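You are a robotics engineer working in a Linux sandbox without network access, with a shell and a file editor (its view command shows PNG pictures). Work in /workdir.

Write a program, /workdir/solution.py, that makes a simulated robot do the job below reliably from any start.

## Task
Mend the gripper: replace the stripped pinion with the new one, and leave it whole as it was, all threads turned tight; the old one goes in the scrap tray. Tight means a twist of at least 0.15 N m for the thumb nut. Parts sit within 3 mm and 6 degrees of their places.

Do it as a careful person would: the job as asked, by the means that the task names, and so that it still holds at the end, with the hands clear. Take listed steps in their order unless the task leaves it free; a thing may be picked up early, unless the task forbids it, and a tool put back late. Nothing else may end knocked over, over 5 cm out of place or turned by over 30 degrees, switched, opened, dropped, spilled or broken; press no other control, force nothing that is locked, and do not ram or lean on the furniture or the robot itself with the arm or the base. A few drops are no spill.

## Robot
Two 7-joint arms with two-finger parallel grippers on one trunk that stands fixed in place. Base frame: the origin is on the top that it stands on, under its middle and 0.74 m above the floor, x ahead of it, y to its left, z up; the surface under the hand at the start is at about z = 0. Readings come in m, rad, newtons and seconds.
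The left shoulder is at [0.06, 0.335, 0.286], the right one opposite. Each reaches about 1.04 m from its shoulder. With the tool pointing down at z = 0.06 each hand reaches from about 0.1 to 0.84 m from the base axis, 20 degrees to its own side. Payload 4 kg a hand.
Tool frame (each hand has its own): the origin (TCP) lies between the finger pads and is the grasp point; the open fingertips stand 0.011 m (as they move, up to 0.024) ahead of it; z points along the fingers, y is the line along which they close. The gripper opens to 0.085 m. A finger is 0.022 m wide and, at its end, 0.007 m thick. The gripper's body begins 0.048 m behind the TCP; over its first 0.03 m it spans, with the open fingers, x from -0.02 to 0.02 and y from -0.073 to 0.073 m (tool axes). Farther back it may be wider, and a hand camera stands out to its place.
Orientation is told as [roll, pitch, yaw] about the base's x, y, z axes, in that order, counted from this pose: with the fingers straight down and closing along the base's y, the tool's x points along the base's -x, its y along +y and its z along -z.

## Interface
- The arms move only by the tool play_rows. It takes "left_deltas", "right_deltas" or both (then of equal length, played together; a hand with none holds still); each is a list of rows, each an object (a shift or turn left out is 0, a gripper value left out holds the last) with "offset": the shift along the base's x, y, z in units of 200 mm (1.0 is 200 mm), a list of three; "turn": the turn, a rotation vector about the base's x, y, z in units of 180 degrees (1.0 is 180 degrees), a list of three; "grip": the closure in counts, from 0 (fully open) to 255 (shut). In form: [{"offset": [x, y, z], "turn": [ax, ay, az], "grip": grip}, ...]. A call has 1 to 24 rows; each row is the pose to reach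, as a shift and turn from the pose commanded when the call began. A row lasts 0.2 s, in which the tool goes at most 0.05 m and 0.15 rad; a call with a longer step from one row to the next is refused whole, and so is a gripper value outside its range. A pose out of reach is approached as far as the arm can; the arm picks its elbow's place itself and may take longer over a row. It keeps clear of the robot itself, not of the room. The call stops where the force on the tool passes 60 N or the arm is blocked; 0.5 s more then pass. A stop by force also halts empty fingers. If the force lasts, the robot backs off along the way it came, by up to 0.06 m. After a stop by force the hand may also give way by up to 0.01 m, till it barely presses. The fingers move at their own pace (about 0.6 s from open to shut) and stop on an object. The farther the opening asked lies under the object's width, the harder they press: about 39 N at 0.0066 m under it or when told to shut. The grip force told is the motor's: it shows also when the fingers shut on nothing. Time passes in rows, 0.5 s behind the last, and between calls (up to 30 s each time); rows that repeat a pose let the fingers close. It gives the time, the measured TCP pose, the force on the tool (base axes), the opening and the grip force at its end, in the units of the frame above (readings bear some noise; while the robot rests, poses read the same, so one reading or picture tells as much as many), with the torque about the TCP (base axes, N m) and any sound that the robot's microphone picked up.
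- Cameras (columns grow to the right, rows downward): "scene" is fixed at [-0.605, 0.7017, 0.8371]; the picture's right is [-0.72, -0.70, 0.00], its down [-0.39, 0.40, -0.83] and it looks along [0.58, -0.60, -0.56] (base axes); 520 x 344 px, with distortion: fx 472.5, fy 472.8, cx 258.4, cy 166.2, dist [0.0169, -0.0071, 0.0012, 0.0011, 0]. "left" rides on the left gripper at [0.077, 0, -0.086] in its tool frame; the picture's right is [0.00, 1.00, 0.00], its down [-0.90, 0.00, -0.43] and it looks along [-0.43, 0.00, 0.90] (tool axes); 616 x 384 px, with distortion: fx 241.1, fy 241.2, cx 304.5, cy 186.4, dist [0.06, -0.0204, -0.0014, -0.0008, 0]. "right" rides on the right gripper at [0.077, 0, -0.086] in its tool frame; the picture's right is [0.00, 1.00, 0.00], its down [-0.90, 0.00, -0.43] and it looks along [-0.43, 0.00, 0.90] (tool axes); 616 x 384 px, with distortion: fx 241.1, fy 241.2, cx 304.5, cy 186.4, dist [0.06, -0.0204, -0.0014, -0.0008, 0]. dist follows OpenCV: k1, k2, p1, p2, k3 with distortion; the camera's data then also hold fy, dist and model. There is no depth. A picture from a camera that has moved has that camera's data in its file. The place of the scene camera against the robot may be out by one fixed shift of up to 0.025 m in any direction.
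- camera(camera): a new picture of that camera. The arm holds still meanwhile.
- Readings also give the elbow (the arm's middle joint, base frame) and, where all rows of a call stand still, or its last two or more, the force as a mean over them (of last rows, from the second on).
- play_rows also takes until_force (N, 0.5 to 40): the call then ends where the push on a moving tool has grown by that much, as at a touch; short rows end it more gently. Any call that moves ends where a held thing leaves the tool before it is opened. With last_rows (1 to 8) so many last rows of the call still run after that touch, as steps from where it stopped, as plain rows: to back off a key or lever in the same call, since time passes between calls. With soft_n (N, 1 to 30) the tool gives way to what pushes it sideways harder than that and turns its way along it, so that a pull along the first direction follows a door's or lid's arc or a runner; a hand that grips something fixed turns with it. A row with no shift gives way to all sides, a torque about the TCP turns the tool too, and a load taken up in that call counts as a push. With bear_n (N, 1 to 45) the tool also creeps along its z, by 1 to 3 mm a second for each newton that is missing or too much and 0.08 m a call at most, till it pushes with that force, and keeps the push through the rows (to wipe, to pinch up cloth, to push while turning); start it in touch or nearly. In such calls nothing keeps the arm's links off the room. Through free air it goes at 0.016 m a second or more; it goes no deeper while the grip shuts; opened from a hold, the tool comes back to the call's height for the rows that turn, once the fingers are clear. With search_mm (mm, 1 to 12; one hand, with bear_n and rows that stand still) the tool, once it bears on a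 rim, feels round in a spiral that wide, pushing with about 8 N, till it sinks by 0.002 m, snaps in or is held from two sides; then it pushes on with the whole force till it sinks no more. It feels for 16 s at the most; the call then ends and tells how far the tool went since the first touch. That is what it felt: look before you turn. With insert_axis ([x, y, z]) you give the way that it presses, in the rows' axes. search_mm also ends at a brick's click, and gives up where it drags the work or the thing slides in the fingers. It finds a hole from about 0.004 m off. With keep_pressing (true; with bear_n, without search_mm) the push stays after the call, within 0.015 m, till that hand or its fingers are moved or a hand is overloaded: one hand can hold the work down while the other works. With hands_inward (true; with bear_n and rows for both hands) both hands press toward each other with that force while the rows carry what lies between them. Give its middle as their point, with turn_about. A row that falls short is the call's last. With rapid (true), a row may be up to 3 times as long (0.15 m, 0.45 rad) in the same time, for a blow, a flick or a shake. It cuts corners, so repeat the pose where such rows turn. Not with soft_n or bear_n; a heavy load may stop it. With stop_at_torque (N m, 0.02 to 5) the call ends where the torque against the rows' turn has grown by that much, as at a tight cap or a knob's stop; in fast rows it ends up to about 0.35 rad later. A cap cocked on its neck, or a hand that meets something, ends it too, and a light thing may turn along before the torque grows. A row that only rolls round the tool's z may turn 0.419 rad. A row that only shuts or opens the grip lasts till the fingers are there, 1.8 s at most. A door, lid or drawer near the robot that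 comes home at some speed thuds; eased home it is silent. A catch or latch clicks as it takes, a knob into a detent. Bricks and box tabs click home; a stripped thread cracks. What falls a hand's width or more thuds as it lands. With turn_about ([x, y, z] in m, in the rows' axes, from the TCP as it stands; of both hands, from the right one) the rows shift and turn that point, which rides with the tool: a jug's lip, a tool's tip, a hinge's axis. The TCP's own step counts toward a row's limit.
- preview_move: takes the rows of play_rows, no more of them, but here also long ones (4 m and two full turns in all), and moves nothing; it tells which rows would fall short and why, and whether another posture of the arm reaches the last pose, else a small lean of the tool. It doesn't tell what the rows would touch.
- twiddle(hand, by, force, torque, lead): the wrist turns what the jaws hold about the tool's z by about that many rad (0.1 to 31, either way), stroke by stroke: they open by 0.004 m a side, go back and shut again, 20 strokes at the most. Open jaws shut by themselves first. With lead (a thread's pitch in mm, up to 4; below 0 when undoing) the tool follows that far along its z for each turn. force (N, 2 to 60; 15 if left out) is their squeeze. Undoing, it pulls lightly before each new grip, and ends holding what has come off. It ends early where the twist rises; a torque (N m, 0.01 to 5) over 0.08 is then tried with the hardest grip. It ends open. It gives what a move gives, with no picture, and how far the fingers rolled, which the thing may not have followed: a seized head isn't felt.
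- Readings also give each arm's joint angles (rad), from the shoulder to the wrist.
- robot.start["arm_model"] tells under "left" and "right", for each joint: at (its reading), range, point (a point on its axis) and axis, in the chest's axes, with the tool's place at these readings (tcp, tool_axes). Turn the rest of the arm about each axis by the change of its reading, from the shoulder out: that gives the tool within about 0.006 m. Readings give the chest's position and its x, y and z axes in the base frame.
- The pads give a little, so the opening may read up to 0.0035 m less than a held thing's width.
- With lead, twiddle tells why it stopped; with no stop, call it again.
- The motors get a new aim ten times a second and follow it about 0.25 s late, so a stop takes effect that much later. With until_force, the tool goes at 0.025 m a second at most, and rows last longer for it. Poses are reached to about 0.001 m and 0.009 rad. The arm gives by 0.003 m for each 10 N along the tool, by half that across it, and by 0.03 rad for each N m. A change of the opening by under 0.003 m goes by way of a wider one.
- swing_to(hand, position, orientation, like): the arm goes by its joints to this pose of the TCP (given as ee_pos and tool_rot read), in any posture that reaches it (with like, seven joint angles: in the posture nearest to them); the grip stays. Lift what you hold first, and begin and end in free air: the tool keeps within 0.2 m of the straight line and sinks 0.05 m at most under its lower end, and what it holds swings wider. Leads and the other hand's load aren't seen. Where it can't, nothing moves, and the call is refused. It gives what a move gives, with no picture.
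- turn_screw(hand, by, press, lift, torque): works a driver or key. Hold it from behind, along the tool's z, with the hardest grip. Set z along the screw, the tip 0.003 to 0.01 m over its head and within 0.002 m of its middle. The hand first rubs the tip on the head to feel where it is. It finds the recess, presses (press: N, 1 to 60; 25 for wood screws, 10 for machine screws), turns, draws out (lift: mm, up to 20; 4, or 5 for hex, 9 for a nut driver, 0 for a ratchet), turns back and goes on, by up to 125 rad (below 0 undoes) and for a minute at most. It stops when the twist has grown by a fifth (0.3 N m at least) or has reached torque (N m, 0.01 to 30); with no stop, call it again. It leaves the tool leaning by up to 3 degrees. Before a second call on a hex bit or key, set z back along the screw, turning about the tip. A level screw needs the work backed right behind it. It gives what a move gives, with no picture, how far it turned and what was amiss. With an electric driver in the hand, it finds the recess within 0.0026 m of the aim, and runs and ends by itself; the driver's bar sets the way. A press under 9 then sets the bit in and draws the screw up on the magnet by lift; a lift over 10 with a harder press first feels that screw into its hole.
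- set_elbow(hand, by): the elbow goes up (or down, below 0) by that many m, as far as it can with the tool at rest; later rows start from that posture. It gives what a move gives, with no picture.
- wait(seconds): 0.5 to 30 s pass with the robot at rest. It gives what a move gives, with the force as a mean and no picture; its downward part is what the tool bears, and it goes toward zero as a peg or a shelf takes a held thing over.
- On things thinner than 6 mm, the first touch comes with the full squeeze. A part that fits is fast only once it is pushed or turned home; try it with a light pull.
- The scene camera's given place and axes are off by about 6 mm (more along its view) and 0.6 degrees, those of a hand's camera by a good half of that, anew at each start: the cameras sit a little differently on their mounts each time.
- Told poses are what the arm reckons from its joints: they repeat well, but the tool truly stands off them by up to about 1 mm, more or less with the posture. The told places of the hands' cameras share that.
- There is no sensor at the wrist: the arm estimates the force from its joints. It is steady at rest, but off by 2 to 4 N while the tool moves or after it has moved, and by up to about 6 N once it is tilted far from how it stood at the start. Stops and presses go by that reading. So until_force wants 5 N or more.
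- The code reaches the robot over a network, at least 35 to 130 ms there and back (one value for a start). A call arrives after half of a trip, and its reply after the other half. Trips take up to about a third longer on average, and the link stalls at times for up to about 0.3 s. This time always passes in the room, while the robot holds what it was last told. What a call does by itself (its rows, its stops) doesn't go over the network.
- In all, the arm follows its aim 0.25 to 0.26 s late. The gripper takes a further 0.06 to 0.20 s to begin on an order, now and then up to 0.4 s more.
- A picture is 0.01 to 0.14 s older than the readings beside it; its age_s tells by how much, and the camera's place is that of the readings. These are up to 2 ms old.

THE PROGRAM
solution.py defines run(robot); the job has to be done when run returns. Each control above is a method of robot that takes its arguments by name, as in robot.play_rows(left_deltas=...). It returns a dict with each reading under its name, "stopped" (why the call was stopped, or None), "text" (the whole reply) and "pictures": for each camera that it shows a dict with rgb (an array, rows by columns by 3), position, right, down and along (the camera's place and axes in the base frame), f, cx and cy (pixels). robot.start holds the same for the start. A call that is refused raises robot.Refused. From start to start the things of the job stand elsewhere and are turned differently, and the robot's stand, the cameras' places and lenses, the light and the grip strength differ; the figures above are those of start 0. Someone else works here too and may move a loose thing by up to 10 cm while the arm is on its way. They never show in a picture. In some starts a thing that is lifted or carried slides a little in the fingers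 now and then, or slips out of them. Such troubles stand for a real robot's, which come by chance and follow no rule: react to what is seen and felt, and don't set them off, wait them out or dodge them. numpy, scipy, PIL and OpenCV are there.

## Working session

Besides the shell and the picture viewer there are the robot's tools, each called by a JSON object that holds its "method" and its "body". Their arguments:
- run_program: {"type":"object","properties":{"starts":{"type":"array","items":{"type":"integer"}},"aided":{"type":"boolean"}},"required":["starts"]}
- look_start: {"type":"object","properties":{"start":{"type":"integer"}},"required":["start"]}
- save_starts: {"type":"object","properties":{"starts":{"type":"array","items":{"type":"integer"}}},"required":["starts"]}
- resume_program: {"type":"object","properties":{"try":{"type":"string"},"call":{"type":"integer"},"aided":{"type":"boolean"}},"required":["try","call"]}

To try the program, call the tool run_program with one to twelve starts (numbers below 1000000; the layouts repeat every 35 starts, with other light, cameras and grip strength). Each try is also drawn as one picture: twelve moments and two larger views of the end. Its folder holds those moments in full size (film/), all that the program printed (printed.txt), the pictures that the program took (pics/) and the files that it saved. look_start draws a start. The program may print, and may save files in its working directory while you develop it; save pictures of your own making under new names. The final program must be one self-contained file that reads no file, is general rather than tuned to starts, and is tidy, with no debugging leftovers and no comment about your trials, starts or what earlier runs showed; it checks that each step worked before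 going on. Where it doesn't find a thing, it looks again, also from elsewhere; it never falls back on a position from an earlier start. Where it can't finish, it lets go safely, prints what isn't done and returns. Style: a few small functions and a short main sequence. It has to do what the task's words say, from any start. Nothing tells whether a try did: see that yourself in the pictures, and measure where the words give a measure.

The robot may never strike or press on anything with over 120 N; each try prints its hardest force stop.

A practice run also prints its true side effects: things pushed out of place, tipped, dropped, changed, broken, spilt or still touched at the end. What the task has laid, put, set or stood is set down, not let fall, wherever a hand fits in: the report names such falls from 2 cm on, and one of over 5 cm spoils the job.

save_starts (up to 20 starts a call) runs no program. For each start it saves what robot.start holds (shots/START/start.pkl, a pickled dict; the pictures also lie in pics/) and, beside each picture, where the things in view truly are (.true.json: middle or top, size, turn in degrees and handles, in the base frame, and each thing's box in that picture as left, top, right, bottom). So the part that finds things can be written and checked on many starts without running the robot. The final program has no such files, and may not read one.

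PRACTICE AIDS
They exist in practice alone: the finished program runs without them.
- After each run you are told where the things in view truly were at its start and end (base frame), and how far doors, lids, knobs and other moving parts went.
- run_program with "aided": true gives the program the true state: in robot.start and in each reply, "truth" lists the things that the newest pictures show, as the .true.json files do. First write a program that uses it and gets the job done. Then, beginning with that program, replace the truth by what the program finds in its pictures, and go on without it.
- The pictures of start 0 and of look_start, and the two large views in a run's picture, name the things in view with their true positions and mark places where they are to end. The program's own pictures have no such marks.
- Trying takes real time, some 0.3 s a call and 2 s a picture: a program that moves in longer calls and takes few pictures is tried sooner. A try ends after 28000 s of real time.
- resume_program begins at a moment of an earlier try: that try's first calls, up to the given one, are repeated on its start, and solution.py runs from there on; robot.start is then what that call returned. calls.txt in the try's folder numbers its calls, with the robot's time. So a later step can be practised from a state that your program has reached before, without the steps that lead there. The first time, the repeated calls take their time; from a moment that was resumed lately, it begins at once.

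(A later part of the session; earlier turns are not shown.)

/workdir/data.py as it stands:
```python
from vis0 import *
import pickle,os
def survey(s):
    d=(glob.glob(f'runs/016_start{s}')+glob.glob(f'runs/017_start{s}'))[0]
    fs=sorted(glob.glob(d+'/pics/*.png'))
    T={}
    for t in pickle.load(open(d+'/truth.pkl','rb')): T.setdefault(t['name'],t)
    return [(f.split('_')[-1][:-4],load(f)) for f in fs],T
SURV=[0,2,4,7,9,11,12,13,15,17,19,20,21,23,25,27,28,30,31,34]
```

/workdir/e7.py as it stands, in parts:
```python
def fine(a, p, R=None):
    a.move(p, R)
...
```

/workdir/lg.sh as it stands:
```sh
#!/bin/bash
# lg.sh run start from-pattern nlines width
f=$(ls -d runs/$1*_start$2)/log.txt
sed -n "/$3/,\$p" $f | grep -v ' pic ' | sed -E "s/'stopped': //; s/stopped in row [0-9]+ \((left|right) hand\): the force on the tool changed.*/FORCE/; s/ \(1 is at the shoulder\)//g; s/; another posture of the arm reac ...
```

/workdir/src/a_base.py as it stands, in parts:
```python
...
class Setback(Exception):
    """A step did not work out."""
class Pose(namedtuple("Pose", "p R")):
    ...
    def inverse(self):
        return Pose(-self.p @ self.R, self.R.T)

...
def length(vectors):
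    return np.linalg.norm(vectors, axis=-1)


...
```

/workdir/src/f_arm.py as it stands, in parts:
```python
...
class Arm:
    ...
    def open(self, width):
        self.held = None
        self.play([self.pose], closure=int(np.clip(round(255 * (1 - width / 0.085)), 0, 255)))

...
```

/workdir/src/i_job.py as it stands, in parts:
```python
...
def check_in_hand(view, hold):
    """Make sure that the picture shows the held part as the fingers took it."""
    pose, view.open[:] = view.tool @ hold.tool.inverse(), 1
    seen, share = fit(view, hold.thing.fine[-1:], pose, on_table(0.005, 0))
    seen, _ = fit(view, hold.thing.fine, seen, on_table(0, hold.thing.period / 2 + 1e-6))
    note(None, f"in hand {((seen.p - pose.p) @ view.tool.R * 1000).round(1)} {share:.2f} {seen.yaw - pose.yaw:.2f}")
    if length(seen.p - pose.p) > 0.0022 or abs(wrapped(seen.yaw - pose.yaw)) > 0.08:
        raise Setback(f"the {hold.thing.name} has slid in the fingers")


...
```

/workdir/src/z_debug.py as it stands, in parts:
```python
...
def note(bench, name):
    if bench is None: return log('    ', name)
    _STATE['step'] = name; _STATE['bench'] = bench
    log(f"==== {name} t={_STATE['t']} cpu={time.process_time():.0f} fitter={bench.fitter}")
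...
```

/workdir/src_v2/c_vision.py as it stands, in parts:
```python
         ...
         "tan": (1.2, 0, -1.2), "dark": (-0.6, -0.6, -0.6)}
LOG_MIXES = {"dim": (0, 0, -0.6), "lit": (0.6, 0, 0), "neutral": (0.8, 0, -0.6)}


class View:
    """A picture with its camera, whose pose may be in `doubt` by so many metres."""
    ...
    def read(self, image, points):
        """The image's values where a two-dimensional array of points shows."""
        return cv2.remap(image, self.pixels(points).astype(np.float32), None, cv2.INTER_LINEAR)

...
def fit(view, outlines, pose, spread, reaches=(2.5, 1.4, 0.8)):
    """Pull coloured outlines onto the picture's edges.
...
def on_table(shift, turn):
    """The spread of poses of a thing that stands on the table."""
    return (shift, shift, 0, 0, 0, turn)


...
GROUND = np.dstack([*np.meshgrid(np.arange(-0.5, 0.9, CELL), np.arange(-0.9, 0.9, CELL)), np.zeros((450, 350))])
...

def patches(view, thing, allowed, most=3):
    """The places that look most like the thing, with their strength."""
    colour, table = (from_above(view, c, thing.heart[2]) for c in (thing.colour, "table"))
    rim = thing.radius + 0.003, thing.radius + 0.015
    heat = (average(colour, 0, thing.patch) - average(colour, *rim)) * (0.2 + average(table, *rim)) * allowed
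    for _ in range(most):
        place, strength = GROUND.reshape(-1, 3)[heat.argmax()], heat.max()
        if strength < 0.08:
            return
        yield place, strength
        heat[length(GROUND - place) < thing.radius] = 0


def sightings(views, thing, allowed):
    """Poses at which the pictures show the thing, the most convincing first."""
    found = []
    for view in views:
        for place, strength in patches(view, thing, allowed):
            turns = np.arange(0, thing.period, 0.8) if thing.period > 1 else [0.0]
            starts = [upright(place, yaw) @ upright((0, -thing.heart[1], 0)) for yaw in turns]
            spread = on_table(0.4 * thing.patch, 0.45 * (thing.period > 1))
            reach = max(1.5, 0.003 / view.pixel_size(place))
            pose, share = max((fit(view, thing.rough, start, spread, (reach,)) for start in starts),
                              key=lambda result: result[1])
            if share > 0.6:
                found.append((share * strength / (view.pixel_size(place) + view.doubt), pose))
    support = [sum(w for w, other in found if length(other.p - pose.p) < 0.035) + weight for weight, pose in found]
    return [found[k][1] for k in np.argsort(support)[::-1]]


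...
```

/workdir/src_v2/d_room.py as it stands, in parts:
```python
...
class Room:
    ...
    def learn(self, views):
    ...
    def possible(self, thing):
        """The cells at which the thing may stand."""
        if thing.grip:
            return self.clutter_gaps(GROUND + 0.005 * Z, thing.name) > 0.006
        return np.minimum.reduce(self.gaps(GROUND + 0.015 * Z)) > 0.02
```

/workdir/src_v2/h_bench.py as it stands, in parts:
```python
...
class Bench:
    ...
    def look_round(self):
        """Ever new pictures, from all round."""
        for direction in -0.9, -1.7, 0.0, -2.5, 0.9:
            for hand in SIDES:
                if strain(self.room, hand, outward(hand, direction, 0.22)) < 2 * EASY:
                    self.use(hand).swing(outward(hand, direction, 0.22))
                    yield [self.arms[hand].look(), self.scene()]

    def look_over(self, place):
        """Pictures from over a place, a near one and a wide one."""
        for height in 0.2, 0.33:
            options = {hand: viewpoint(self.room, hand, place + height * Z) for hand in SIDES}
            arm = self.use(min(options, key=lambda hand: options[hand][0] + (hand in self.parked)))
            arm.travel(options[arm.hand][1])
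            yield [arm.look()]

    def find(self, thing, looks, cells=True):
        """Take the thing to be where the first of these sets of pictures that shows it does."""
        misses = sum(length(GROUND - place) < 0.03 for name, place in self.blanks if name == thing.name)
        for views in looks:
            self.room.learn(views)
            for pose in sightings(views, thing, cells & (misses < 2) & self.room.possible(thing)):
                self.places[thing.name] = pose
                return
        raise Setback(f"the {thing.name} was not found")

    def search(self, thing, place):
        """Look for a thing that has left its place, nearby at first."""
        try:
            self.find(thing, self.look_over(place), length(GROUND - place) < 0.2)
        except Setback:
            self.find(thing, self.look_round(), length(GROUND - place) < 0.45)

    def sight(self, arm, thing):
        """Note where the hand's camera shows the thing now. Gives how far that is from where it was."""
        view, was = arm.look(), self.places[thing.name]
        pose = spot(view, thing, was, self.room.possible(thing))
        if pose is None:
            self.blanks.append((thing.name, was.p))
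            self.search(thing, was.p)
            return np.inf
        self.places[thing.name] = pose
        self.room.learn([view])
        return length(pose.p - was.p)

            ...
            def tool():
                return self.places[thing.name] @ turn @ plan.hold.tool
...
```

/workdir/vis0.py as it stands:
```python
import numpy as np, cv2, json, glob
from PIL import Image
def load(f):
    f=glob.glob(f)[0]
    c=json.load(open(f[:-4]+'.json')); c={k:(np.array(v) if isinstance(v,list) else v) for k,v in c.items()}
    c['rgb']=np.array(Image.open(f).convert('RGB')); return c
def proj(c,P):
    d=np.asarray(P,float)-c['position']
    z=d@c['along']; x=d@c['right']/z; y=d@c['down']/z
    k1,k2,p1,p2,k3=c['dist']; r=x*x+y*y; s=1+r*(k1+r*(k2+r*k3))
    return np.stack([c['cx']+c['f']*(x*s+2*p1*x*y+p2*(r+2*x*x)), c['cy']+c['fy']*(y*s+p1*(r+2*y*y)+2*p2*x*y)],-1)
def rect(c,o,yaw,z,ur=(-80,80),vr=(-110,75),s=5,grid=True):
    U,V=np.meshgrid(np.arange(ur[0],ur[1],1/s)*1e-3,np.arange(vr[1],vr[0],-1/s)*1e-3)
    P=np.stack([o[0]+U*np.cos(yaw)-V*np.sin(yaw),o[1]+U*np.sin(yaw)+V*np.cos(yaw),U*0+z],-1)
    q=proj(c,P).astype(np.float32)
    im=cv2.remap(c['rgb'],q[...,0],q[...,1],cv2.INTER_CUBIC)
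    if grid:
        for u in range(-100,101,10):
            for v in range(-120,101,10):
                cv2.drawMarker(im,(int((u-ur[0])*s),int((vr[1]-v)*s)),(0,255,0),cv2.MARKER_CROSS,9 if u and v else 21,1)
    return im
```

View /workdir/start0/pics/000_scene.png

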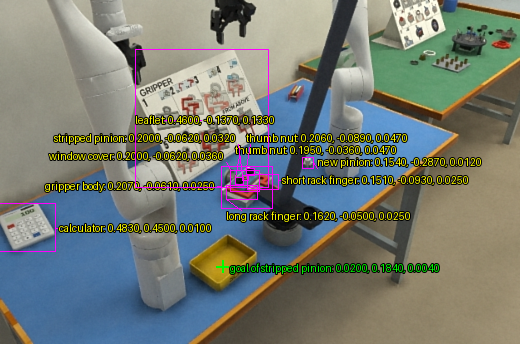

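```bash
cd /workdir && cat pre.py; cat w.py; cat b.py; cat r.py; ls runs | tail -30; nproc
```

```text
import glob
exec(''.join(open(f).read() for f in sorted(glob.glob('/workdir/src/[a-y]_*.py'))))
import pickle,time,json
from PIL import Image
from mont import mont
from vis0 import load
np.set_printoptions(precision=2,suppress=True,linewidth=220)
def rot(rpy): return Rotation.from_euler('xyz', rpy).as_matrix() @ TOOL_DOWN
def draw(v,rgb,pts,box=None,s=3,gamma=.7):
    im=cv2.resize((255*(rgb/255.)**gamma).astype(np.uint8),None,fx=s,fy=s,interpolation=cv2.INTER_CUBIC)
    for p in v.pixels(pts): cv2.circle(im,tuple(((p+.5)*s-.5).round().astype(int)),1,(0,255,0),-1)
    if box is not None:
        x0,y0,x1,y1=[max(0,int(b*s)) for b in box]; im=im[y0:y1,x0:x1]
    return im
from scipy.ndimage import map_coordinates
def offsets(v,img,P,N,rng=3.0):
    """sub-pixel edge positions: returns (pixel found, pixel normal, strength); tangent taken from N's perpendicular is supplied by caller"""
    q=v.pixels(P); n=N
    t=np.arange(-rng,rng+.01,.1)
    S=q[:,None]+t[None,:,None]*n[:,None]
    g=cv2.GaussianBlur(img,(0,0),.7)
    val=map_coordinates(g,[S[...,1],S[...,0]],order=3,mode='nearest')
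    d=-np.gradient(val,.1,axis=1); k=d.argmax(1)
    return q+t[k][:,None]*n,d.max(1)*((k>0)&(k<len(t)-1))
from data import survey,SURV
NOM=Pose(np.array([.0768,0,-.0862]),np.column_stack([Y,unit(np.array([-.9025,0,-.4307])),unit(np.array([-.4307,0,.9025]))]))
def calibrated(s):
    L,T=survey(s); V=[]
    for h in ('left','right'):
        vs=[View(p) for n,p in L if n==h]
        m=View([p for n,p in L if n==h][0]); m.rgb=np.mean([v.rgb for v in vs],0); m.camera=NOM
        P,q=fit(m,[('dark',pads(.0852))],upright((0,0,0)),(.009,.009,.012,0,0,0),(3,1.5))
        P,q=fit(m,[('dark',pads(.0852))],P,(.001,.001,.001,0,0,.015),(1.4,.8))
        for v in vs:
            v.camera=v.told@NOM.inverse()@P.inverse()@NOM
            v.open[(np.arange(384)[:,None]>225)&(np.abs(np.arange(616)-305)>45)]=0; v.open[355:]=0
        V+=vs
    return V+[View(p,.01) for n,p in L if n=='scene'],T
def tpose(t): return upright([*(t.get('centre') or t.get('top'))[:2],0],np.radians(t['yaw']))
def saved_room(s):
    room=Room(); room.free,L,room.wall,P=pickle.load(open(f'pics/room{s}.pkl','rb')); room.leaflet=Pose(*L); room.places={k:Pose(*v) for k,v in P.items()}
    return room
def shots(run):
    out=[]
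    for d in sorted(glob.glob(f'runs/{run}*/D.pkl')):
        D=pickle.load(open(d,'rb'))
        for s in D['shots']: s['run']=d.split('/')[1]; s['D']=D; out.append(s)
    return out
def view_of(s):
    v=View(s['pic']); v.camera=Pose(*s['camera']); v.tool=Pose(*s['tool']); v.open=np.unpackbits(s['open']).reshape(384,616).astype(np.float32); return v
def room_of(s):
    r=Room(); D=s['D']; r.free=np.unpackbits(D['free'])[:450*350].reshape(450,350)>0; r.leaflet=D['leaflet'] and Pose(*D['leaflet']); r.wall=D['wall']; r.places={k:Pose(*v) for k,v in s['places'].items()}; return r
TN={'cover':'window cover','old pinion':'stripped pinion','new pinion':'new pinion','first thumb nut':'thumb nut','second thumb nut':'thumb nut','gripper':'gripper body','scrap tray':'scrap tray'}
def true_of(s,name,near):
    c=[t for t in s['truth'] or [] if t['name']==TN[name] and 'centre' in t]
    return min(c,key=lambda t:length(np.array(t['centre'][:2])-near[:2])) if c else None
def crop(v,s,pose,outlines,half=45,sc=4,text='',gamma=.7):
    pts=np.vstack([pose.at(silhouette(v,o,pose)) for _,o in outlines]) if outlines else np.zeros((0,3))
    c=v.pixels(pose.at((0,0,.01))); c=np.clip(c,(half,half),(616-half,384-half)).round()
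    im=draw(v,s['pic']['rgb'],pts,(c[0]-half,c[1]-half,c[0]+half,c[1]+half),sc,gamma).copy()
    for i,l in enumerate(text.split('\n')): cv2.putText(im,l,(3,14+14*i),0,0.45,(255,255,0),1)
    return im
def show(ims,n=4): Image.fromarray(mont(ims,n)).save('pics/a.png')
import re,sys,glob,numpy as np
for f in sorted(glob.glob(f'runs/{sys.argv[1]}*/log.txt')):
    L=open(f).read().split('\n'); last=None; print(f)
    for i,l in enumerate(L):
        if '====' in l and 'screw' in l: print(l[:40])
        if ' pic ' in l:
            nuts=[(np.array(eval(a)),int(b)) for a,b in re.findall(r'thumb nu(\[[^]]*\]) y(-?\d+)',l)]
            g=re.search(r'gripper (\[[^]]*\]) y(-?\d+)',l)
            if i and 'wrench' in L[i-1] and last:
                j=max(k for k in range(i-5,i) if 'bear_n' in L[k] or 'stop_at' in L[k] and 'play' in L[k])
                p=np.array(eval(re.search(r' p(\[[^]]*\])',L[j]).group(1)))
                n=min(nuts,key=lambda n:np.linalg.norm(n[0][:2]-p[:2])); m=min(last[0],key=lambda n:np.linalg.norm(n[0][:2]-p[:2]))
                mz=[float(re.search(r'Mz(\S+)',L[k]).group(1)) for k in (j-1,j,j+1)]
                print('   ',L[i-1].strip()[7:].replace("'stop_at_torque': ",''),'STOP' if 'stopped' in L[j] else '    ','Mz',mz,'nut z',n[0][2],'dnut %.2f'%np.radians((m[1]-n[1]+180)%360-180),'body',g and g.group(2), 'Fz',re.search(r' F\[.*?, .*?, (.*?)\]',L[j]).group(1),'w',re.search(r' w(\S+)',L[j]).group(1))
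            last=(nuts,g)
        if 'twidd' in l and "'torque'" in l and ('stopped' in l or "'strokes': 2" not in l): print('    tw',re.search(r'#\d+',l).group(0),re.search(r'p\[[^]]*\]',l).group(0),l[l.index('q7')+9:][:150])
import re,sys,glob,numpy as np
for f in sorted(glob.glob(f'runs/{sys.argv[1]}*/log.txt')):
    last=None; step=''; out=[]
    for l in open(f):
        if '====' in l: step=l[5:].split(' t=')[0][:32]
        g=re.search(r'#(\d+) pic .*?gripper (\[[^]]*\]) y(-?\d+)',l)
        if g:
            cur=np.r_[eval(g.group(2)),int(g.group(3))]
            if last is not None:
                d=np.linalg.norm(cur[:3]-last[:3])*1000; a=(cur[3]-last[3]+180)%360-180
                if d>2.5 or abs(a)>1.5: out.append(f'   #{n}-{g.group(1)} {step}: {d:.0f}mm {a:.0f}deg')
            last=cur; n=g.group(1)
    print(f); print('\n'.join(out))
"""rack shifts along a run, from the truth in the log"""
import re,sys,glob,numpy as np
for f in sorted(glob.glob(f'runs/{sys.argv[1]}*/log.txt')):
    first=last=None; step=''; out=[]
    for l in open(f):
        if '====' in l: step=l[5:].split(' t=')[0][:32]
        g=re.search(r'#(\d+) pic .*?gripper (\[[^]]*\]) y(-?\d+) short ra(\[[^]]*\]) y-?\d+ long rac(\[[^]]*\])',l)
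        if g:
            b,s,k=(np.array(eval(g.group(i))) for i in (2,4,5)); a=np.radians(int(g.group(3))); u=np.array([np.cos(a),np.sin(a),0])
            cur=np.array([(s-b)@u,(k-b)@u])*1000
            if first is None: first=last=cur
            if abs(cur-last).max()>2: out.append(f'#{n}-{g.group(1)} {step}: {(cur-first).round(1)}')
            last=cur; n=g.group(1)
    print(f.split('/')[1],(last-first).round(1),*out)
023_start17
023_start2
023_start20
023_start23
023_start30
023_start4
023_start7
024_start12
024_start17
024_start2
024_start20
024_start23
024_start30
024_start4
024_start7
025_start0
025_start1
025_start10
025_start11
025_start13
025_start14
025_start27
025_start30
025_start5
025_start6
025_start8
025_start9
026_start8
027_start30
028_start30
2
```

```bash
cd /workdir && python3 - <<'E'
import re
def sub(f,a,b):
    s=open(f).read(); assert s.count(a)==1,(f,a,s.count(a)); open(f,'w').write(s.replace(a,b))
sub('src/i_job.py','''    pose, view.open[:] = view.tool @ hold.tool.inverse(), 1
    seen, share = fit(view, hold.thing.fine[-1:], pose, on_table(0.005, 0))
    seen, _ = fit(view, hold.thing.fine, seen, on_table(0, hold.thing.period / 2 + 1e-6))
    note(None, f"in hand {((seen.p - pose.p) @ view.tool.R * 1000).round(1)} {share:.2f} {seen.yaw - pose.yaw:.2f}")
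''','''    thing, pose = hold.thing, view.tool @ hold.tool.inverse()
    view.open[:] = 1
    seen, _ = fit(view, thing.fine[-1:] if thing.period else thing.fine, pose, on_table(0.005, 0))
    if thing.period:
        seen, _ = fit(view, thing.fine, seen, on_table(0, thing.period / 2))
    note(None, f"in hand {((seen.p - pose.p) @ view.tool.R * 1000).round(1)} {seen.yaw - pose.yaw:.2f}")
''')
sub('src/i_job.py','f"the {hold.thing.name} has slid in the fingers"','f"the {thing.name} has slid in the fingers"')
sub('src/c_vision.py','''LOG_MIXES = {"dim": (0, 0, -0.6), "lit": (0.6, 0, 0), "neutral": (0.8, 0, -0.6)}
''','''LOG_MIXES = {"dim": (0, 0, -0.6), "lit": (0.6, 0, 0), "neutral": (0.8, 0, -0.6)}
# The strength from which a patch of colour is worth a thought, and from which it is plainly a part.
FAINT, PLAIN = 0.08, {"pale": 0.78, "dark": 0.55, "teal": 0.55, "tan": 0.6}
''')
sub('src/c_vision.py','def patches(view, thing, allowed, most=3):','def patches(view, thing, allowed, least, most=3):')
sub('src/c_vision.py','if strength < 0.08:','if strength < least:')
sub('src/c_vision.py','def sightings(views, thing, allowed):','def sightings(views, thing, allowed, least=FAINT):')
sub('src/c_vision.py','in patches(view, thing, allowed):','in patches(view, thing, allowed, least):')
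s=open('src/h_bench.py').read()
a=s.index('    def find(self'); b=s.index('    def sight(self')
s=s[:a]+'''    def find(self, thing, looks, cells=True):
        """Locate the thing in the first of these sets of pictures to show it plainly, or else in them all."""
        def rounds(seen=()):
            for views in looks:
                self.room.learn(views)
                seen = *seen, *views
                yield views, PLAIN.get(thing.colour, FAINT)
            yield seen, FAINT

        misses = sum(length(GROUND - place) < 0.03 for name, place in self.blanks if name == thing.name)
        for views, least in rounds():
            for pose in sightings(views, thing, cells & (misses < 2) & self.room.possible(thing), least):
                self.places[thing.name] = pose
                return
        raise Setback(f"the {thing.name} was not found")

    def search(self, thing, place):
        """Look for a thing that has left its place, nearby at first."""
        self.find(thing, chain(self.look_over(place), self.look_round()), length(GROUND - place) < 0.35)

'''+s[b:]
open('src/h_bench.py','w').write(s)
E
./build.sh
```

```text
1522 solution.py
```

{"method": "run_program", "body": {"starts": [30,27,8,9,23,14,3,15], "aided": true}}

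```text
start 30: the program ran to its end; ended at 1286 s after 736 calls; force stops 0; side effects: none; picture: runs/029_start30/film.png
truly, at the start (base frame, m): gripper body middle [0.046, 0.155, 0.025], turned 107.0 degrees; short rack finger middle [0.099, 0.191, 0.025], turned 107.0 degrees; long rack finger middle [0.091, 0.148, 0.025], turned 107.0 degrees; window cover middle [0.052, 0.157, 0.036], turned 107.0 degrees; thumb nut middle [0.06, 0.131, 0.047], turned 107.0 degrees; thumb nut middle [0.044, 0.183, 0.047], turned 107.0 degrees; stripped pinion middle [0.052, 0.157, 0.032], turned 107.0 degrees; scrap tray top [0.018, -0.143, 0.004], turned 111.0 degrees
truly, at the end (base frame, m): gripper body middle [0.041, 0.155, 0.025], turned 106.0 degrees; short rack finger middle [0.094, 0.19, 0.025], turned 106.0 degrees; long rack finger middle [0.086, 0.149, 0.025], turned 106.0 degrees; new pinion middle [0.047, 0.157, 0.032], turned 105.0 degrees; window cover middle [0.048, 0.157, 0.035], turned 106.0 degrees; thumb nut middle [0.055, 0.131, 0.047], turned 85.0 degrees; thumb nut middle [0.04, 0.183, 0.047], turned -39.0 degrees; stripped pinion middle [0.017, -0.142, 0.016], turned 60.0 degrees; scrap tray top [0.018, -0.143, 0.004], turned 111.0 degrees
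The gripper is mended.
t 1286.4 cpu 36

start 27: the program ran to its end; ended at 651 s after 372 calls; force stops 0; side effects: none; picture: runs/029_start27/film.png
truly, at the start (base frame, m): gripper body middle [0.181, 0.122, 0.025], turned 150.0 degrees; short rack finger middle [0.194, 0.184, 0.025], turned 150.0 degrees; long rack finger middle [0.219, 0.148, 0.025], turned 150.0 degrees; new pinion middle [-0.042, 0.31, 0.012], turned -3.0 degrees; window cover middle [0.184, 0.127, 0.036], turned 150.0 degrees; thumb nut middle [0.208, 0.114, 0.047], turned 150.0 degrees; thumb nut middle [0.161, 0.141, 0.047], turned 150.0 degrees; stripped pinion middle [0.184, 0.127, 0.032], turned 150.0 degrees; scrap tray top [0.206, -0.074, 0.004], turned 101.0 degrees; scrap tray middle [0.206, -0.074, 0.015], turned 101.0 degrees
truly, at the end (base frame, m): gripper body middle [0.181, 0.122, 0.025], turned 152.0 degrees; short rack finger middle [0.194, 0.185, 0.025], turned 152.0 degrees; long rack finger middle [0.218, 0.149, 0.025], turned 151.0 degrees; new pinion middle [0.284, 0.172, 0.012], turned 32.0 degrees; window cover middle [0.252, 0.3, 0.005], turned 62.0 degrees; thumb nut middle [0.284, 0.06, 0.007], turned 0.0 degrees; thumb nut middle [0.06, 0.155, 0.007], turned 52.0 degrees; stripped pinion middle [0.205, -0.073, 0.016], turned 30.0 degrees; scrap tray top [0.206, -0.074, 0.004], turned 101.0 degrees; scrap tray middle [0.206, -0.074, 0.015], turned 101.0 degrees
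Setback: swing_to was refused: it found no way there; nothing moved
Setback: the new pinion has slid in the fingers
Setback: the new pinion has slid in the fingers
Setback: the new pinion has slid in the fingers
Setback: the new pinion has slid in the fingers
Not done: fit the new pinion; put the cover back; screw the first thumb nut tight; screw the second thumb nut tight; look at the work
t 650.8 cpu 34

start 8: the program ran to its end; ended at 1112 s after 620 calls; force stops 0; side effects: none; picture: runs/029_start8/film.png
truly, at the start (base frame, m): gripper body middle [0.171, -0.061, 0.025], turned -89.0 degrees; short rack finger middle [0.11, -0.082, 0.025], turned -89.0 degrees; long rack finger middle [0.129, -0.043, 0.025], turned -89.0 degrees; new pinion middle [0.106, -0.206, 0.012], turned 70.0 degrees; window cover middle [0.164, -0.062, 0.036], turned -89.0 degrees; thumb nut middle [0.164, -0.035, 0.047], turned -89.0 degrees; thumb nut middle [0.165, -0.089, 0.047], turned -89.0 degrees; stripped pinion middle [0.164, -0.062, 0.032], turned -89.0 degrees; leaflet middle [0.445, -0.111, 0.133], turned -84.0 degrees; scrap tray middle [0.196, 0.187, 0.015], turned -101.0 degrees; calculator middle [0.483, 0.45, 0.01], turned -98.0 degrees; hex key set middle [0.504, -0.64, 0.014], turned 115.0 degrees
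truly, at the end (base frame, m): gripper body middle [0.173, -0.062, 0.025], turned -92.0 degrees; short rack finger middle [0.112, -0.079, 0.025], turned -92.0 degrees; long rack finger middle [0.133, -0.042, 0.025], turned -92.0 degrees; new pinion middle [0.167, -0.062, 0.032], turned 27.0 degrees; window cover middle [0.167, -0.062, 0.035], turned -92.0 degrees; thumb nut middle [0.168, -0.035, 0.047], turned -128.0 degrees; thumb nut middle [0.166, -0.089, 0.047], turned -165.0 degrees; stripped pinion middle [0.196, 0.187, 0.016], turned -90.0 degrees; scrap tray top [0.196, 0.187, 0.004], turned -101.0 degrees; leaflet middle [0.445, -0.111, 0.133], turned -84.0 degrees; scrap tray middle [0.196, 0.187, 0.015], turned -101.0 degrees
The gripper is mended.
t 1111.5 cpu 35

start 9: the program ran to its end; ended at 1190 s after 655 calls; force stops 0; side effects: none; picture: runs/029_start9/film.png
truly, at the start (base frame, m): gripper body middle [0.208, -0.223, 0.025], turned -112.0 degrees; short rack finger middle [0.145, -0.218, 0.025], turned -112.0 degrees; long rack finger middle [0.177, -0.189, 0.025], turned -112.0 degrees; new pinion middle [-0.05, -0.495, 0.012], turned 118.0 degrees; window cover middle [0.202, -0.221, 0.036], turned -112.0 degrees; thumb nut middle [0.213, -0.196, 0.047], turned -112.0 degrees; thumb nut middle [0.192, -0.246, 0.047], turned -112.0 degrees; stripped pinion middle [0.202, -0.221, 0.032], turned -112.0 degrees; scrap tray top [0.17, 0.008, 0.004], turned -93.0 degrees; leaflet middle [0.44, -0.414, 0.133], turned -93.0 degrees; scrap tray middle [0.17, 0.008, 0.015], turned -93.0 degrees
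truly, at the end (base frame, m): gripper body middle [0.211, -0.22, 0.025], turned -111.0 degrees; short rack finger middle [0.148, -0.215, 0.025], turned -112.0 degrees; long rack finger middle [0.18, -0.187, 0.025], turned -111.0 degrees; new pinion middle [0.206, -0.217, 0.032], turned -83.0 degrees; window cover middle [0.205, -0.217, 0.035], turned -111.0 degrees; thumb nut middle [0.215, -0.192, 0.047], turned -150.0 degrees; thumb nut middle [0.195, -0.243, 0.047], turned -169.0 degrees; stripped pinion middle [0.172, 0.007, 0.016], turned -60.0 degrees; scrap tray top [0.17, 0.008, 0.004], turned -93.0 degrees; scrap tray middle [0.17, 0.008, 0.015], turned -93.0 degrees; leaflet middle [0.44, -0.414, 0.133], turned -93.0 degrees
The gripper is mended.
t 1189.6 cpu 32

start 23: the program ran to its end; ended at 1033 s after 613 calls; force stops 0; side effects: none; picture: runs/029_start23/film.png
truly, at the start (base frame, m): gripper body middle [0.242, -0.175, 0.025], turned 89.0 degrees; short rack finger middle [0.303, -0.157, 0.025], turned 89.0 degrees; long rack finger middle [0.283, -0.196, 0.025], turned 89.0 degrees; new pinion middle [0.171, -0.317, 0.012], turned 51.0 degrees; window cover middle [0.249, -0.175, 0.036], turned 89.0 degrees; thumb nut middle [0.248, -0.202, 0.047], turned 89.0 degrees; thumb nut middle [0.249, -0.148, 0.047], turned 89.0 degrees; stripped pinion middle [0.249, -0.175, 0.032], turned 89.0 degrees; scrap tray top [0.323, -0.42, 0.004], turned 112.0 degrees; scrap tray middle [0.323, -0.42, 0.015], turned 112.0 degrees
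truly, at the end (base frame, m): gripper body middle [0.245, -0.171, 0.025], turned 88.0 degrees; short rack finger middle [0.307, -0.154, 0.025], turned 88.0 degrees; long rack finger middle [0.286, -0.191, 0.025], turned 88.0 degrees; new pinion middle [0.252, -0.171, 0.032], turned 58.0 degrees; window cover middle [0.252, -0.172, 0.035], turned 88.0 degrees; thumb nut middle [0.251, -0.199, 0.047], turned 34.0 degrees; thumb nut middle [0.253, -0.145, 0.047], turned 2.0 degrees; stripped pinion middle [0.322, -0.418, 0.016], turned 90.0 degrees; scrap tray top [0.323, -0.42, 0.004], turned 112.0 degrees
Setback: the cover slipped out of the fingers
The gripper is mended.
t 1032.5 cpu 35

start 14: the program ran to its end; ended at 1037 s after 587 calls; force stops 0; side effects: none; picture: runs/029_start14/film.png
truly, at the start (base frame, m): gripper body middle [0.195, -0.023, 0.025], turned -115.0 degrees; short rack finger middle [0.132, -0.014, 0.025], turned -115.0 degrees; long rack finger middle [0.166, 0.013, 0.025], turned -115.0 degrees; new pinion middle [0.022, -0.214, 0.012], turned 42.0 degrees; window cover middle [0.189, -0.02, 0.036], turned -115.0 degrees; thumb nut middle [0.201, 0.005, 0.047], turned -115.0 degrees; thumb nut middle [0.178, -0.044, 0.047], turned -115.0 degrees; stripped pinion middle [0.189, -0.02, 0.032], turned -115.0 degrees; scrap tray top [0.214, 0.259, 0.004], turned -91.0 degrees; leaflet middle [0.444, -0.023, 0.133], turned -84.0 degrees; scrap tray middle [0.214, 0.259, 0.015], turned -91.0 degrees; calculator middle [0.483, 0.55, 0.01], turned -98.0 degrees
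truly, at the end (base frame, m): gripper body middle [0.203, -0.018, 0.025], turned -108.0 degrees; short rack finger middle [0.139, -0.017, 0.025], turned -109.0 degrees; long rack finger middle [0.17, 0.014, 0.025], turned -108.0 degrees; new pinion middle [0.197, -0.015, 0.032], turned 132.0 degrees; window cover middle [0.196, -0.015, 0.035], turned -108.0 degrees; thumb nut middle [0.205, 0.01, 0.047], turned -133.0 degrees; thumb nut middle [0.188, -0.041, 0.047], turned -114.0 degrees; stripped pinion middle [0.214, 0.258, 0.016], turned -98.0 degrees; scrap tray top [0.214, 0.259, 0.004], turned -91.0 degrees; leaflet middle [0.444, -0.023, 0.133], turned -84.0 degrees; scrap tray middle [0.214, 0.259, 0.015], turned -91.0 degrees
The gripper is mended.
t 1037.2 cpu 37

start 3: the program ran to its end; ended at 1017 s after 556 calls; force stops 0; side effects: none; picture: runs/029_start3/film.png
truly, at the start (base frame, m): gripper body middle [0.37, 0.338, 0.025], turned -116.0 degrees; short rack finger middle [0.306, 0.347, 0.025], turned -116.0 degrees; long rack finger middle [0.341, 0.374, 0.025], turned -116.0 degrees; new pinion middle [0.196, 0.199, 0.012], turned 78.0 degrees; window cover middle [0.364, 0.341, 0.036], turned -116.0 degrees; thumb nut middle [0.375, 0.365, 0.047], turned -116.0 degrees; thumb nut middle [0.352, 0.317, 0.047], turned -116.0 degrees; stripped pinion middle [0.364, 0.341, 0.032], turned -116.0 degrees; scrap tray top [0.445, 0.562, 0.004], turned -128.0 degrees; leaflet middle [0.529, 0.172, 0.133], turned -139.0 degrees; scrap tray middle [0.445, 0.562, 0.015], turned -128.0 degrees
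truly, at the end (base frame, m): gripper body middle [0.368, 0.335, 0.025], turned -119.0 degrees; short rack finger middle [0.305, 0.348, 0.025], turned -119.0 degrees; long rack finger middle [0.341, 0.372, 0.025], turned -119.0 degrees; new pinion middle [0.362, 0.338, 0.032], turned 150.0 degrees; window cover middle [0.362, 0.338, 0.035], turned -118.0 degrees; thumb nut middle [0.375, 0.362, 0.047], turned 119.0 degrees; thumb nut middle [0.349, 0.315, 0.047], turned 111.0 degrees; stripped pinion middle [0.445, 0.562, 0.016], turned -150.0 degrees; scrap tray top [0.445, 0.562, 0.004], turned -128.0 degrees; leaflet middle [0.529, 0.172, 0.133], turned -139.0 degrees; hex key set middle [0.186, -0.314, 0.014], turned 70.0 degrees
The gripper is mended.
t 1016.7 cpu 29

start 15: the program ran to its end; ended at 1027 s after 574 calls; force stops 0; side effects: none; picture: runs/029_start15/film.png
truly, at the start (base frame, m): gripper body middle [0.172, -0.093, 0.025], turned -123.0 degrees; short rack finger middle [0.11, -0.077, 0.025], turned -123.0 degrees; long rack finger middle [0.147, -0.054, 0.025], turned -123.0 degrees; new pinion middle [0.068, -0.223, 0.012], turned 31.0 degrees; window cover middle [0.166, -0.09, 0.036], turned -123.0 degrees; thumb nut middle [0.181, -0.067, 0.047], turned -123.0 degrees; thumb nut middle [0.152, -0.112, 0.047], turned -123.0 degrees; stripped pinion middle [0.166, -0.09, 0.032], turned -123.0 degrees; scrap tray top [0.136, 0.105, 0.004], turned 168.0 degrees; leaflet middle [0.401, 0.088, 0.133], turned -88.0 degrees; hex key set middle [0.504, -0.54, 0.014], turned 115.0 degrees
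truly, at the end (base frame, m): gripper body middle [0.176, -0.096, 0.025], turned -123.0 degrees; short rack finger middle [0.115, -0.078, 0.025], turned -123.0 degrees; long rack finger middle [0.152, -0.057, 0.025], turned -123.0 degrees; new pinion middle [0.171, -0.092, 0.032], turned 27.0 degrees; window cover middle [0.171, -0.092, 0.035], turned -123.0 degrees; thumb nut middle [0.185, -0.069, 0.047], turned -119.0 degrees; thumb nut middle [0.156, -0.115, 0.047], turned -124.0 degrees; stripped pinion middle [0.136, 0.105, 0.016], turned 90.0 degrees; scrap tray top [0.136, 0.105, 0.004], turned 168.0 degrees; leaflet middle [0.401, 0.088, 0.133], turned -88.0 degrees; scrap tray middle [0.136, 0.105, 0.015], turned 168.0 degrees
The gripper is mended.
t 1027.1 cpu 39
```

```bash
cd /workdir && grep -h 'in hand' runs/029_start27/log.txt; echo; for s in 30 8 9 23 14 3 15; do echo $s $(grep -h 'in hand' runs/029_start$s/log.txt | tr -s ' '); done; python3 b.py 029; python3 r.py 029; ./lg.sh 029 27 '==== fit the new' 70 230
```

```text
     in hand [-5.5 -3.4  0. ] 0.23
     in hand [-6.5 -3.4 -0. ] 0.21
     in hand [-6.2 -2.7 -0. ] 0.18
     in hand [-5.7 -3.7 -0. ] 0.23

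30 in hand [ 0. 0.2 -0. ] 0.02 in hand [-0.6 -0. 0. ] 0.00 in hand [-0.2 -0. -0. ] 0.00
8 in hand [0.1 0.3 0. ] 0.02 in hand [-0.5 -0. 0. ] 0.00 in hand [-0.8 0.3 -0. ] 0.00
9 in hand [ 0.3 0. -0. ] 0.03 in hand [ 0.5 -0. -0. ] 0.00 in hand [-0.3 0. 0. ] 0.00
23 in hand [0.2 0.1 0. ] -0.01 in hand [ 0. -0.2 0. ] 0.00 in hand [-0.2 -0.2 -0. ] 0.00
14 in hand [-0.3 -0.1 -0. ] -0.01 in hand [-0.3 -0.2 -0. ] 0.00 in hand [ 0.5 0.1 -0. ] 0.00
3 in hand [ 0.9 -0.1 0. ] 0.01 in hand [0.5 0.1 0. ] 0.00 in hand [ 0.4 -0. 0. ] 0.00
15 in hand [ 0.5 0. -0. ] 0.01 in hand [ 0.3 0. -0. ] 0.00 in hand [0.3 0.2 0. ] 0.00
runs/029_start14/log.txt
   #26-108 take off the first thumb nut: 4mm 5deg
   #122-204 take off the second thumb nut: 1mm 2deg
runs/029_start15/log.txt

runs/029_start23/log.txt
   #25-107 take off the first thumb nut: 1mm 3deg
   #378-448 screw the first thumb nut tight: 1mm -3deg
runs/029_start27/log.txt

runs/029_start3/log.txt
   #328-398 screw the first thumb nut tight: 1mm -2deg
   #448-518 screw the second thumb nut tight: 2mm -4deg
runs/029_start30/log.txt
   #403-411 screw the first thumb nut tight: 3mm 0deg
runs/029_start8/log.txt
   #463-533 screw the second thumb nut tight: 1mm -2deg
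runs/029_start9/log.txt

029_start14 [0.4 0.1]
029_start15 [-2.2 -0.5]
029_start23 [0.1 1.7]
029_start27 [-1.6 -0.1]
029_start3 [-0.8  0.4]
029_start30 [0.1 1.7]
029_start8 [-0.8  0.1]
029_start9 [-1.1  0.2]
==== fit the new pinion t=479.4 cpu=17 fitter=right
  #250 t483.7 r  p[.2134,.1126,.1152] r[-.002,-.003,-.494] w.03 g0 F[-.8,-.7,.6] Mz-.05 q7 1.656 
     spot gripper [.1845 .1284 .    ] -> [.1847 .1286 .    ] 151.5
  #252 t487.8 r  p[.214,.1129,.115] r[.0,-.003,-.498] w.04 g0 F[-1.0,.1,1.3] Mz-.02 q7 1.656 
  preview short ["row 3 (row 3: the arm would meet the robot's body; short by .027 m and .541 rad AP)"]
  #259 t491.5 r  p[.2137,.1121,.3707] r[.0,.004,-.497] w.04 g0 F[.4,-.9,.5] Mz.04 q7 1.545 
  #260 t496.7 swing r  p[.1096,-.1933,.4203] r[-.005,.0,-1.904] w.04 g0 F[-.2,.6,.6] Mz-.01 q7 .017 
  #261 t499.2 swing r  p[.1269,.0502,.3921] r[.101,.267,-2.103] w.04 g0 F[-2.2,-.9,2.4] Mz-.01 q7 -.574 
  REFUSED swing_to it found no way there; nothing moved
==== SETBACK swing_to was refused: it found no way there; nothing moved t=499.2 cpu=22 fitter=right
  #262 t501.9 swing r  p[.1078,-.193,.4202] r[-.002,.002,-1.9] w.04 g0 F[-1.3,.5,1.3] Mz-.05 q7 .012 
  #263 t506.2 swing r  p[.2141,.1134,.3695] r[.0,-.003,-.497] w.04 g0 F[.3,-.7,1.9] Mz.0 q7 1.225 
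  #265 t508.4 r  p[.2137,.1128,.115] r[-.001,.002,-.499] w.04 g0 F[-1.6,.3,1.6] Mz.01 q7 1.082 
     spot gripper [.1847 .1286 .    ] -> [.1845 .1284 .    ] 151.5
  #267 t512.2 r  p[.2136,.1129,.1154] r[-.001,.002,-.499] w.04 g0 F[-1.3,.3,1.0] Mz.0 q7 1.082 
  #269 t52.2 r  p[-.0754,.2587,.0955] r[.0,.749,-2.098] w.04 g0 F[-.3,-.5,1.6] Mz-.05 q7 -2.089 
     spot new pinion [-.0427  .3151  .    ] -> [-.0422  .3103  .    ] -3.2
  #271 t521.6 r  p[-.0649,.2752,.069] r[.002,.747,-2.147] w.04 g0 F[.6,-1.2,1.8] Mz.22 q7 -2.122 
     spot new pinion [-.0422  .3103  .    ] -> [-.0422  .3102  .    ] -3.2
  #273 t522.8 r  p[-.0594,.2838,.0577] r[.002,.745,-2.145] w.04 g0 F[-.2,-1.4,1.4] Mz.1 q7 -2.108 
  #274 t524.6 r {'until_force': 6} p[-.0478,.3006,.0365] r[.002,.745,-2.147] w.04 g0 F[-.9,-1.0,.9] Mz-.09 q7 -2.087 
  #275 t525.6 r  p[-.0481,.3005,.0367] r[.005,.754,-2.143] w.0181 g34 F[.1,.2,1.6] Mz-.06 q7 -2.093 
  #276 t526.8 r  p[-.0474,.301,.0963] r[.007,.752,-2.145] w.0181 g35 F[-.2,-1.2,.8] Mz.01 q7 -2.025 
  #278 t532.0 r  p[-.0106,.1664,.0965] r[-.003,.751,-.503] w.0181 g35 F[-.8,.2,.5] Mz-.25 q7 .159 
  #279 t533.0 r  p[-.0108,.1669,.0663] r[.0,.753,-.499] w.0181 g35 F[-1.7,1.1,-.6] Mz-.14 q7 .173 
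  #280 t535.2 r {'until_force': 6} p[-.0104,.1667,.0368] r[.002,.751,-.499] w.0181 g35 F[-.3,.3,1.8] Mz-.39 q7 .19 {"FORCE
  #281 t536.1 r  p[-.0105,.1666,.0367] r[.002,.751,-.499] w.03 g0 F[-.6,.4,1.0] Mz-.36 q7 .19 
  #282 t537.3 r  p[.0259,.1472,.081] r[.003,.751,-.497] w.03 g0 F[-1.6,.5,-.1] Mz-.28 q7 .258 
  #283 t538.4 r  p[.0255,.1474,.0808] r[.002,.751,-.497] w.04 g0 F[-1.2,.2,-.2] Mz-.29 q7 .26 
  #285 t541.3 r  p[-.0201,.1719,.1143] r[-.002,.002,-1.023] w.04 g0 F[-.2,-1.3,.2] Mz-.01 q7 -.485 
     spot new pinion [-.02   .172  .   ] -> [-.0201  .1718  .    ] -28.6
  #287 t542.5 r  p[-.0206,.1721,.0806] r[.0,-.002,-1.021] w.04 g0 F[-1.7,-.3,1.2] Mz.09 q7 -.506 
     spot new pinion [-.0201  .1718  .    ] -> [-.0198  .1721  .    ] -28.7
  #289 t544.5 r  p[-.0195,.1721,.0657] r[.0,-.002,-1.023] w.04 g0 F[-1.2,.6,.7] Mz.05 q7 -.513 
  #290 t546.5 r {'until_force': 6} p[-.0202,.1724,.0365] r[.0,-.003,-1.021] w.04 g0 F[.1,-.1,.8] Mz.04 q7 -.529 
  #291 t547.6 r  p[-.0201,.1724,.0364] r[.0,-.003,-1.021] w.0181 g34 F[-.1,.0,.8] Mz.02 q7 -.529 
  #292 t549.0 r  p[-.0195,.1721,.0961] r[.0,-.003,-1.023] w.0181 g35 F[-.8,-.2,.1] Mz.06 q7 -.494 
  #294 t551.0 r  p[.1842,.1282,.0953] r[-.003,.005,-.506] w.0181 g35 F[-1.7,1.7,.9] Mz.1 q7 .337 
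     in hand [-5.5 -3.4  . ] .23
==== SETBACK the new pinion has slid in the fingers t=551.0 cpu=27 fitter=right
  #296 t552.2 r  p[.1846,.1286,.0954] r[-.003,.002,-.498] w.0181 g35 F[-1.4,1.2,.6] Mz.08 q7 .347 
  #298 t556.4 r  p[.2836,.1721,.0959] r[-.003,.0,-2.069] w.0181 g35 F[-1.5,-.6,1.0] Mz.01 q7 -.852 
  #299 t557.3 r  p[.284,.1722,.0652] r[-.003,.0,-2.067] w.0181 g34 F[-.6,.0,.5] Mz.04 q7 -.871 
  #300 t559.5 r {'until_force': 6} p[.2835,.1717,.0359] r[-.004,.0,-2.065] w.0181 g34 F[-1.7,-.3,2.9] Mz.02 q7 -.881 {"FORCE
  #301 t56.5 r  p[.2845,.1724,.036] r[-.004,.0,-2.066] w.03 g0 F[-1.7,-.1,1.8] Mz.0 q7 -.878 
  #302 t561.9 r  p[.2844,.1722,.0961] r[-.004,.0,-2.066] w.03 g0 F[-.9,.2,.4] Mz.08 q7 -.845 
  #304 t565.1 r  p[.2134,.1128,.1156] r[.009,.002,-.499] w.03 g0 F[-.2,-.1,.8] Mz-.02 q7 .401 
     spot gripper [.1845 .1284 .    ] -> [.1847 .1284 .    ] 151.6
  #306 t566.5 r  p[.2139,.1128,.1154] r[.007,.001,-.503] w.04 g0 F[-.8,.2,.7] Mz-.03 q7 .401 
  #308 t569.8 r  p[.2843,.1721,.1154] r[-.002,-.005,-2.073] w.04 g0 F[-.9,-1.0,.3] Mz.03 q7 -.833 
     spot new pinion [.284 .172 .   ] -> [.2849 .1727 .    ] -118.6
  #310 t571.0 r  p[.2847,.1734,.0807] r[.0,-.002,-2.07] w.04 g0 F[-1.1,-.5,1.3] Mz.0 q7 -.853 
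     spot new pinion [.2849 .1727 .    ] -> [.2849 .1724 .    ] -118.7
  #312 t572.1 r  p[.2852,.1726,.0654] r[.0,-.002,-2.07] w.04 g0 F[-1.6,.5,.4] Mz.07 q7 -.862 
  #313 t573.9 r {'until_force': 6} p[.285,.1729,.0353] r[.0,-.002,-2.07] w.04 g0 F[-1.0,-.2,.8] Mz.16 q7 -.878 
  #314 t574.9 r  p[.2851,.1728,.0353] r[.0,-.002,-2.07] w.0181 g35 F[-1.8,.2,.4] Mz.15 q7 -.878 
  #315 t576.3 r  p[.2848,.172,.0964] r[.0,-.002,-2.07] w.0181 g35 F[-2.1,.1,-1.0] Mz.03 q7 -.845 
  #317 t579.6 r  p[.1845,.1285,.0958] r[-.002,.005,-.503] w.0181 g35 F[-.4,1.6,.8] Mz-.01 q7 .346 
     in hand [-6.5 -3.4 -. ] .21
==== SETBACK the new pinion has slid in the fingers t=579.6 cpu=29 fitter=right
  #319 t58.7 r  p[.1845,.1284,.0958] r[.0,.005,-.501] w.0181 g35 F[-.6,1.4,.7] Mz-.04 q7 .346 
  #321 t584.8 r  p[.2839,.172,.0958] r[.002,.001,-2.066] w.0181 g35 F[-.7,-.6,1.2] Mz-.06 q7 -.845 
  #322 t585.6 r  p[.2842,.172,.0661] r[.002,.005,-2.066] w.0181 g35 F[-2.0,.6,.6] Mz-.04 q7 -.871 
  #323 t588.0 r {'until_force': 6} p[.2842,.1717,.0351] r[.002,.004,-2.066] w.0181 g35 F[-1.2,.9,2.3] Mz.09 q7 -.881 {"FORCE
  #324 t589.7 r  p[.2842,.1719,.0351] r[.002,.004,-2.066] w.03 g0 F[-1.4,1.1,1.5] Mz.1 q7 -.881 
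  #325 t591.0 r  p[.284,.1723,.0953] r[.002,.004,-2.066] w.03 g0 F[-1.8,.2,.4] Mz.0 q7 -.846 
  #327 t594.3 r  p[.2138,.1124,.1157] r[.004,-.004,-.499] w.03 g0 F[-.8,.4,.3] Mz.12 q7 .407 
     spot gripper [.1847 .1284 .    ] -> [.1844 .1285 .    ] 151.6
  #329 t595.7 r  p[.2137,.1124,.1154] r[.002,-.004,-.503] w.04 g0 F[-.8,1.1,.5] Mz.14 q7 .407 
  #331 t599.0 r  p[.2837,.1727,.1156] r[-.002,-.005,-2.069] w.04 g0 F[.3,-.2,.7] Mz.0 q7 -.826 
```

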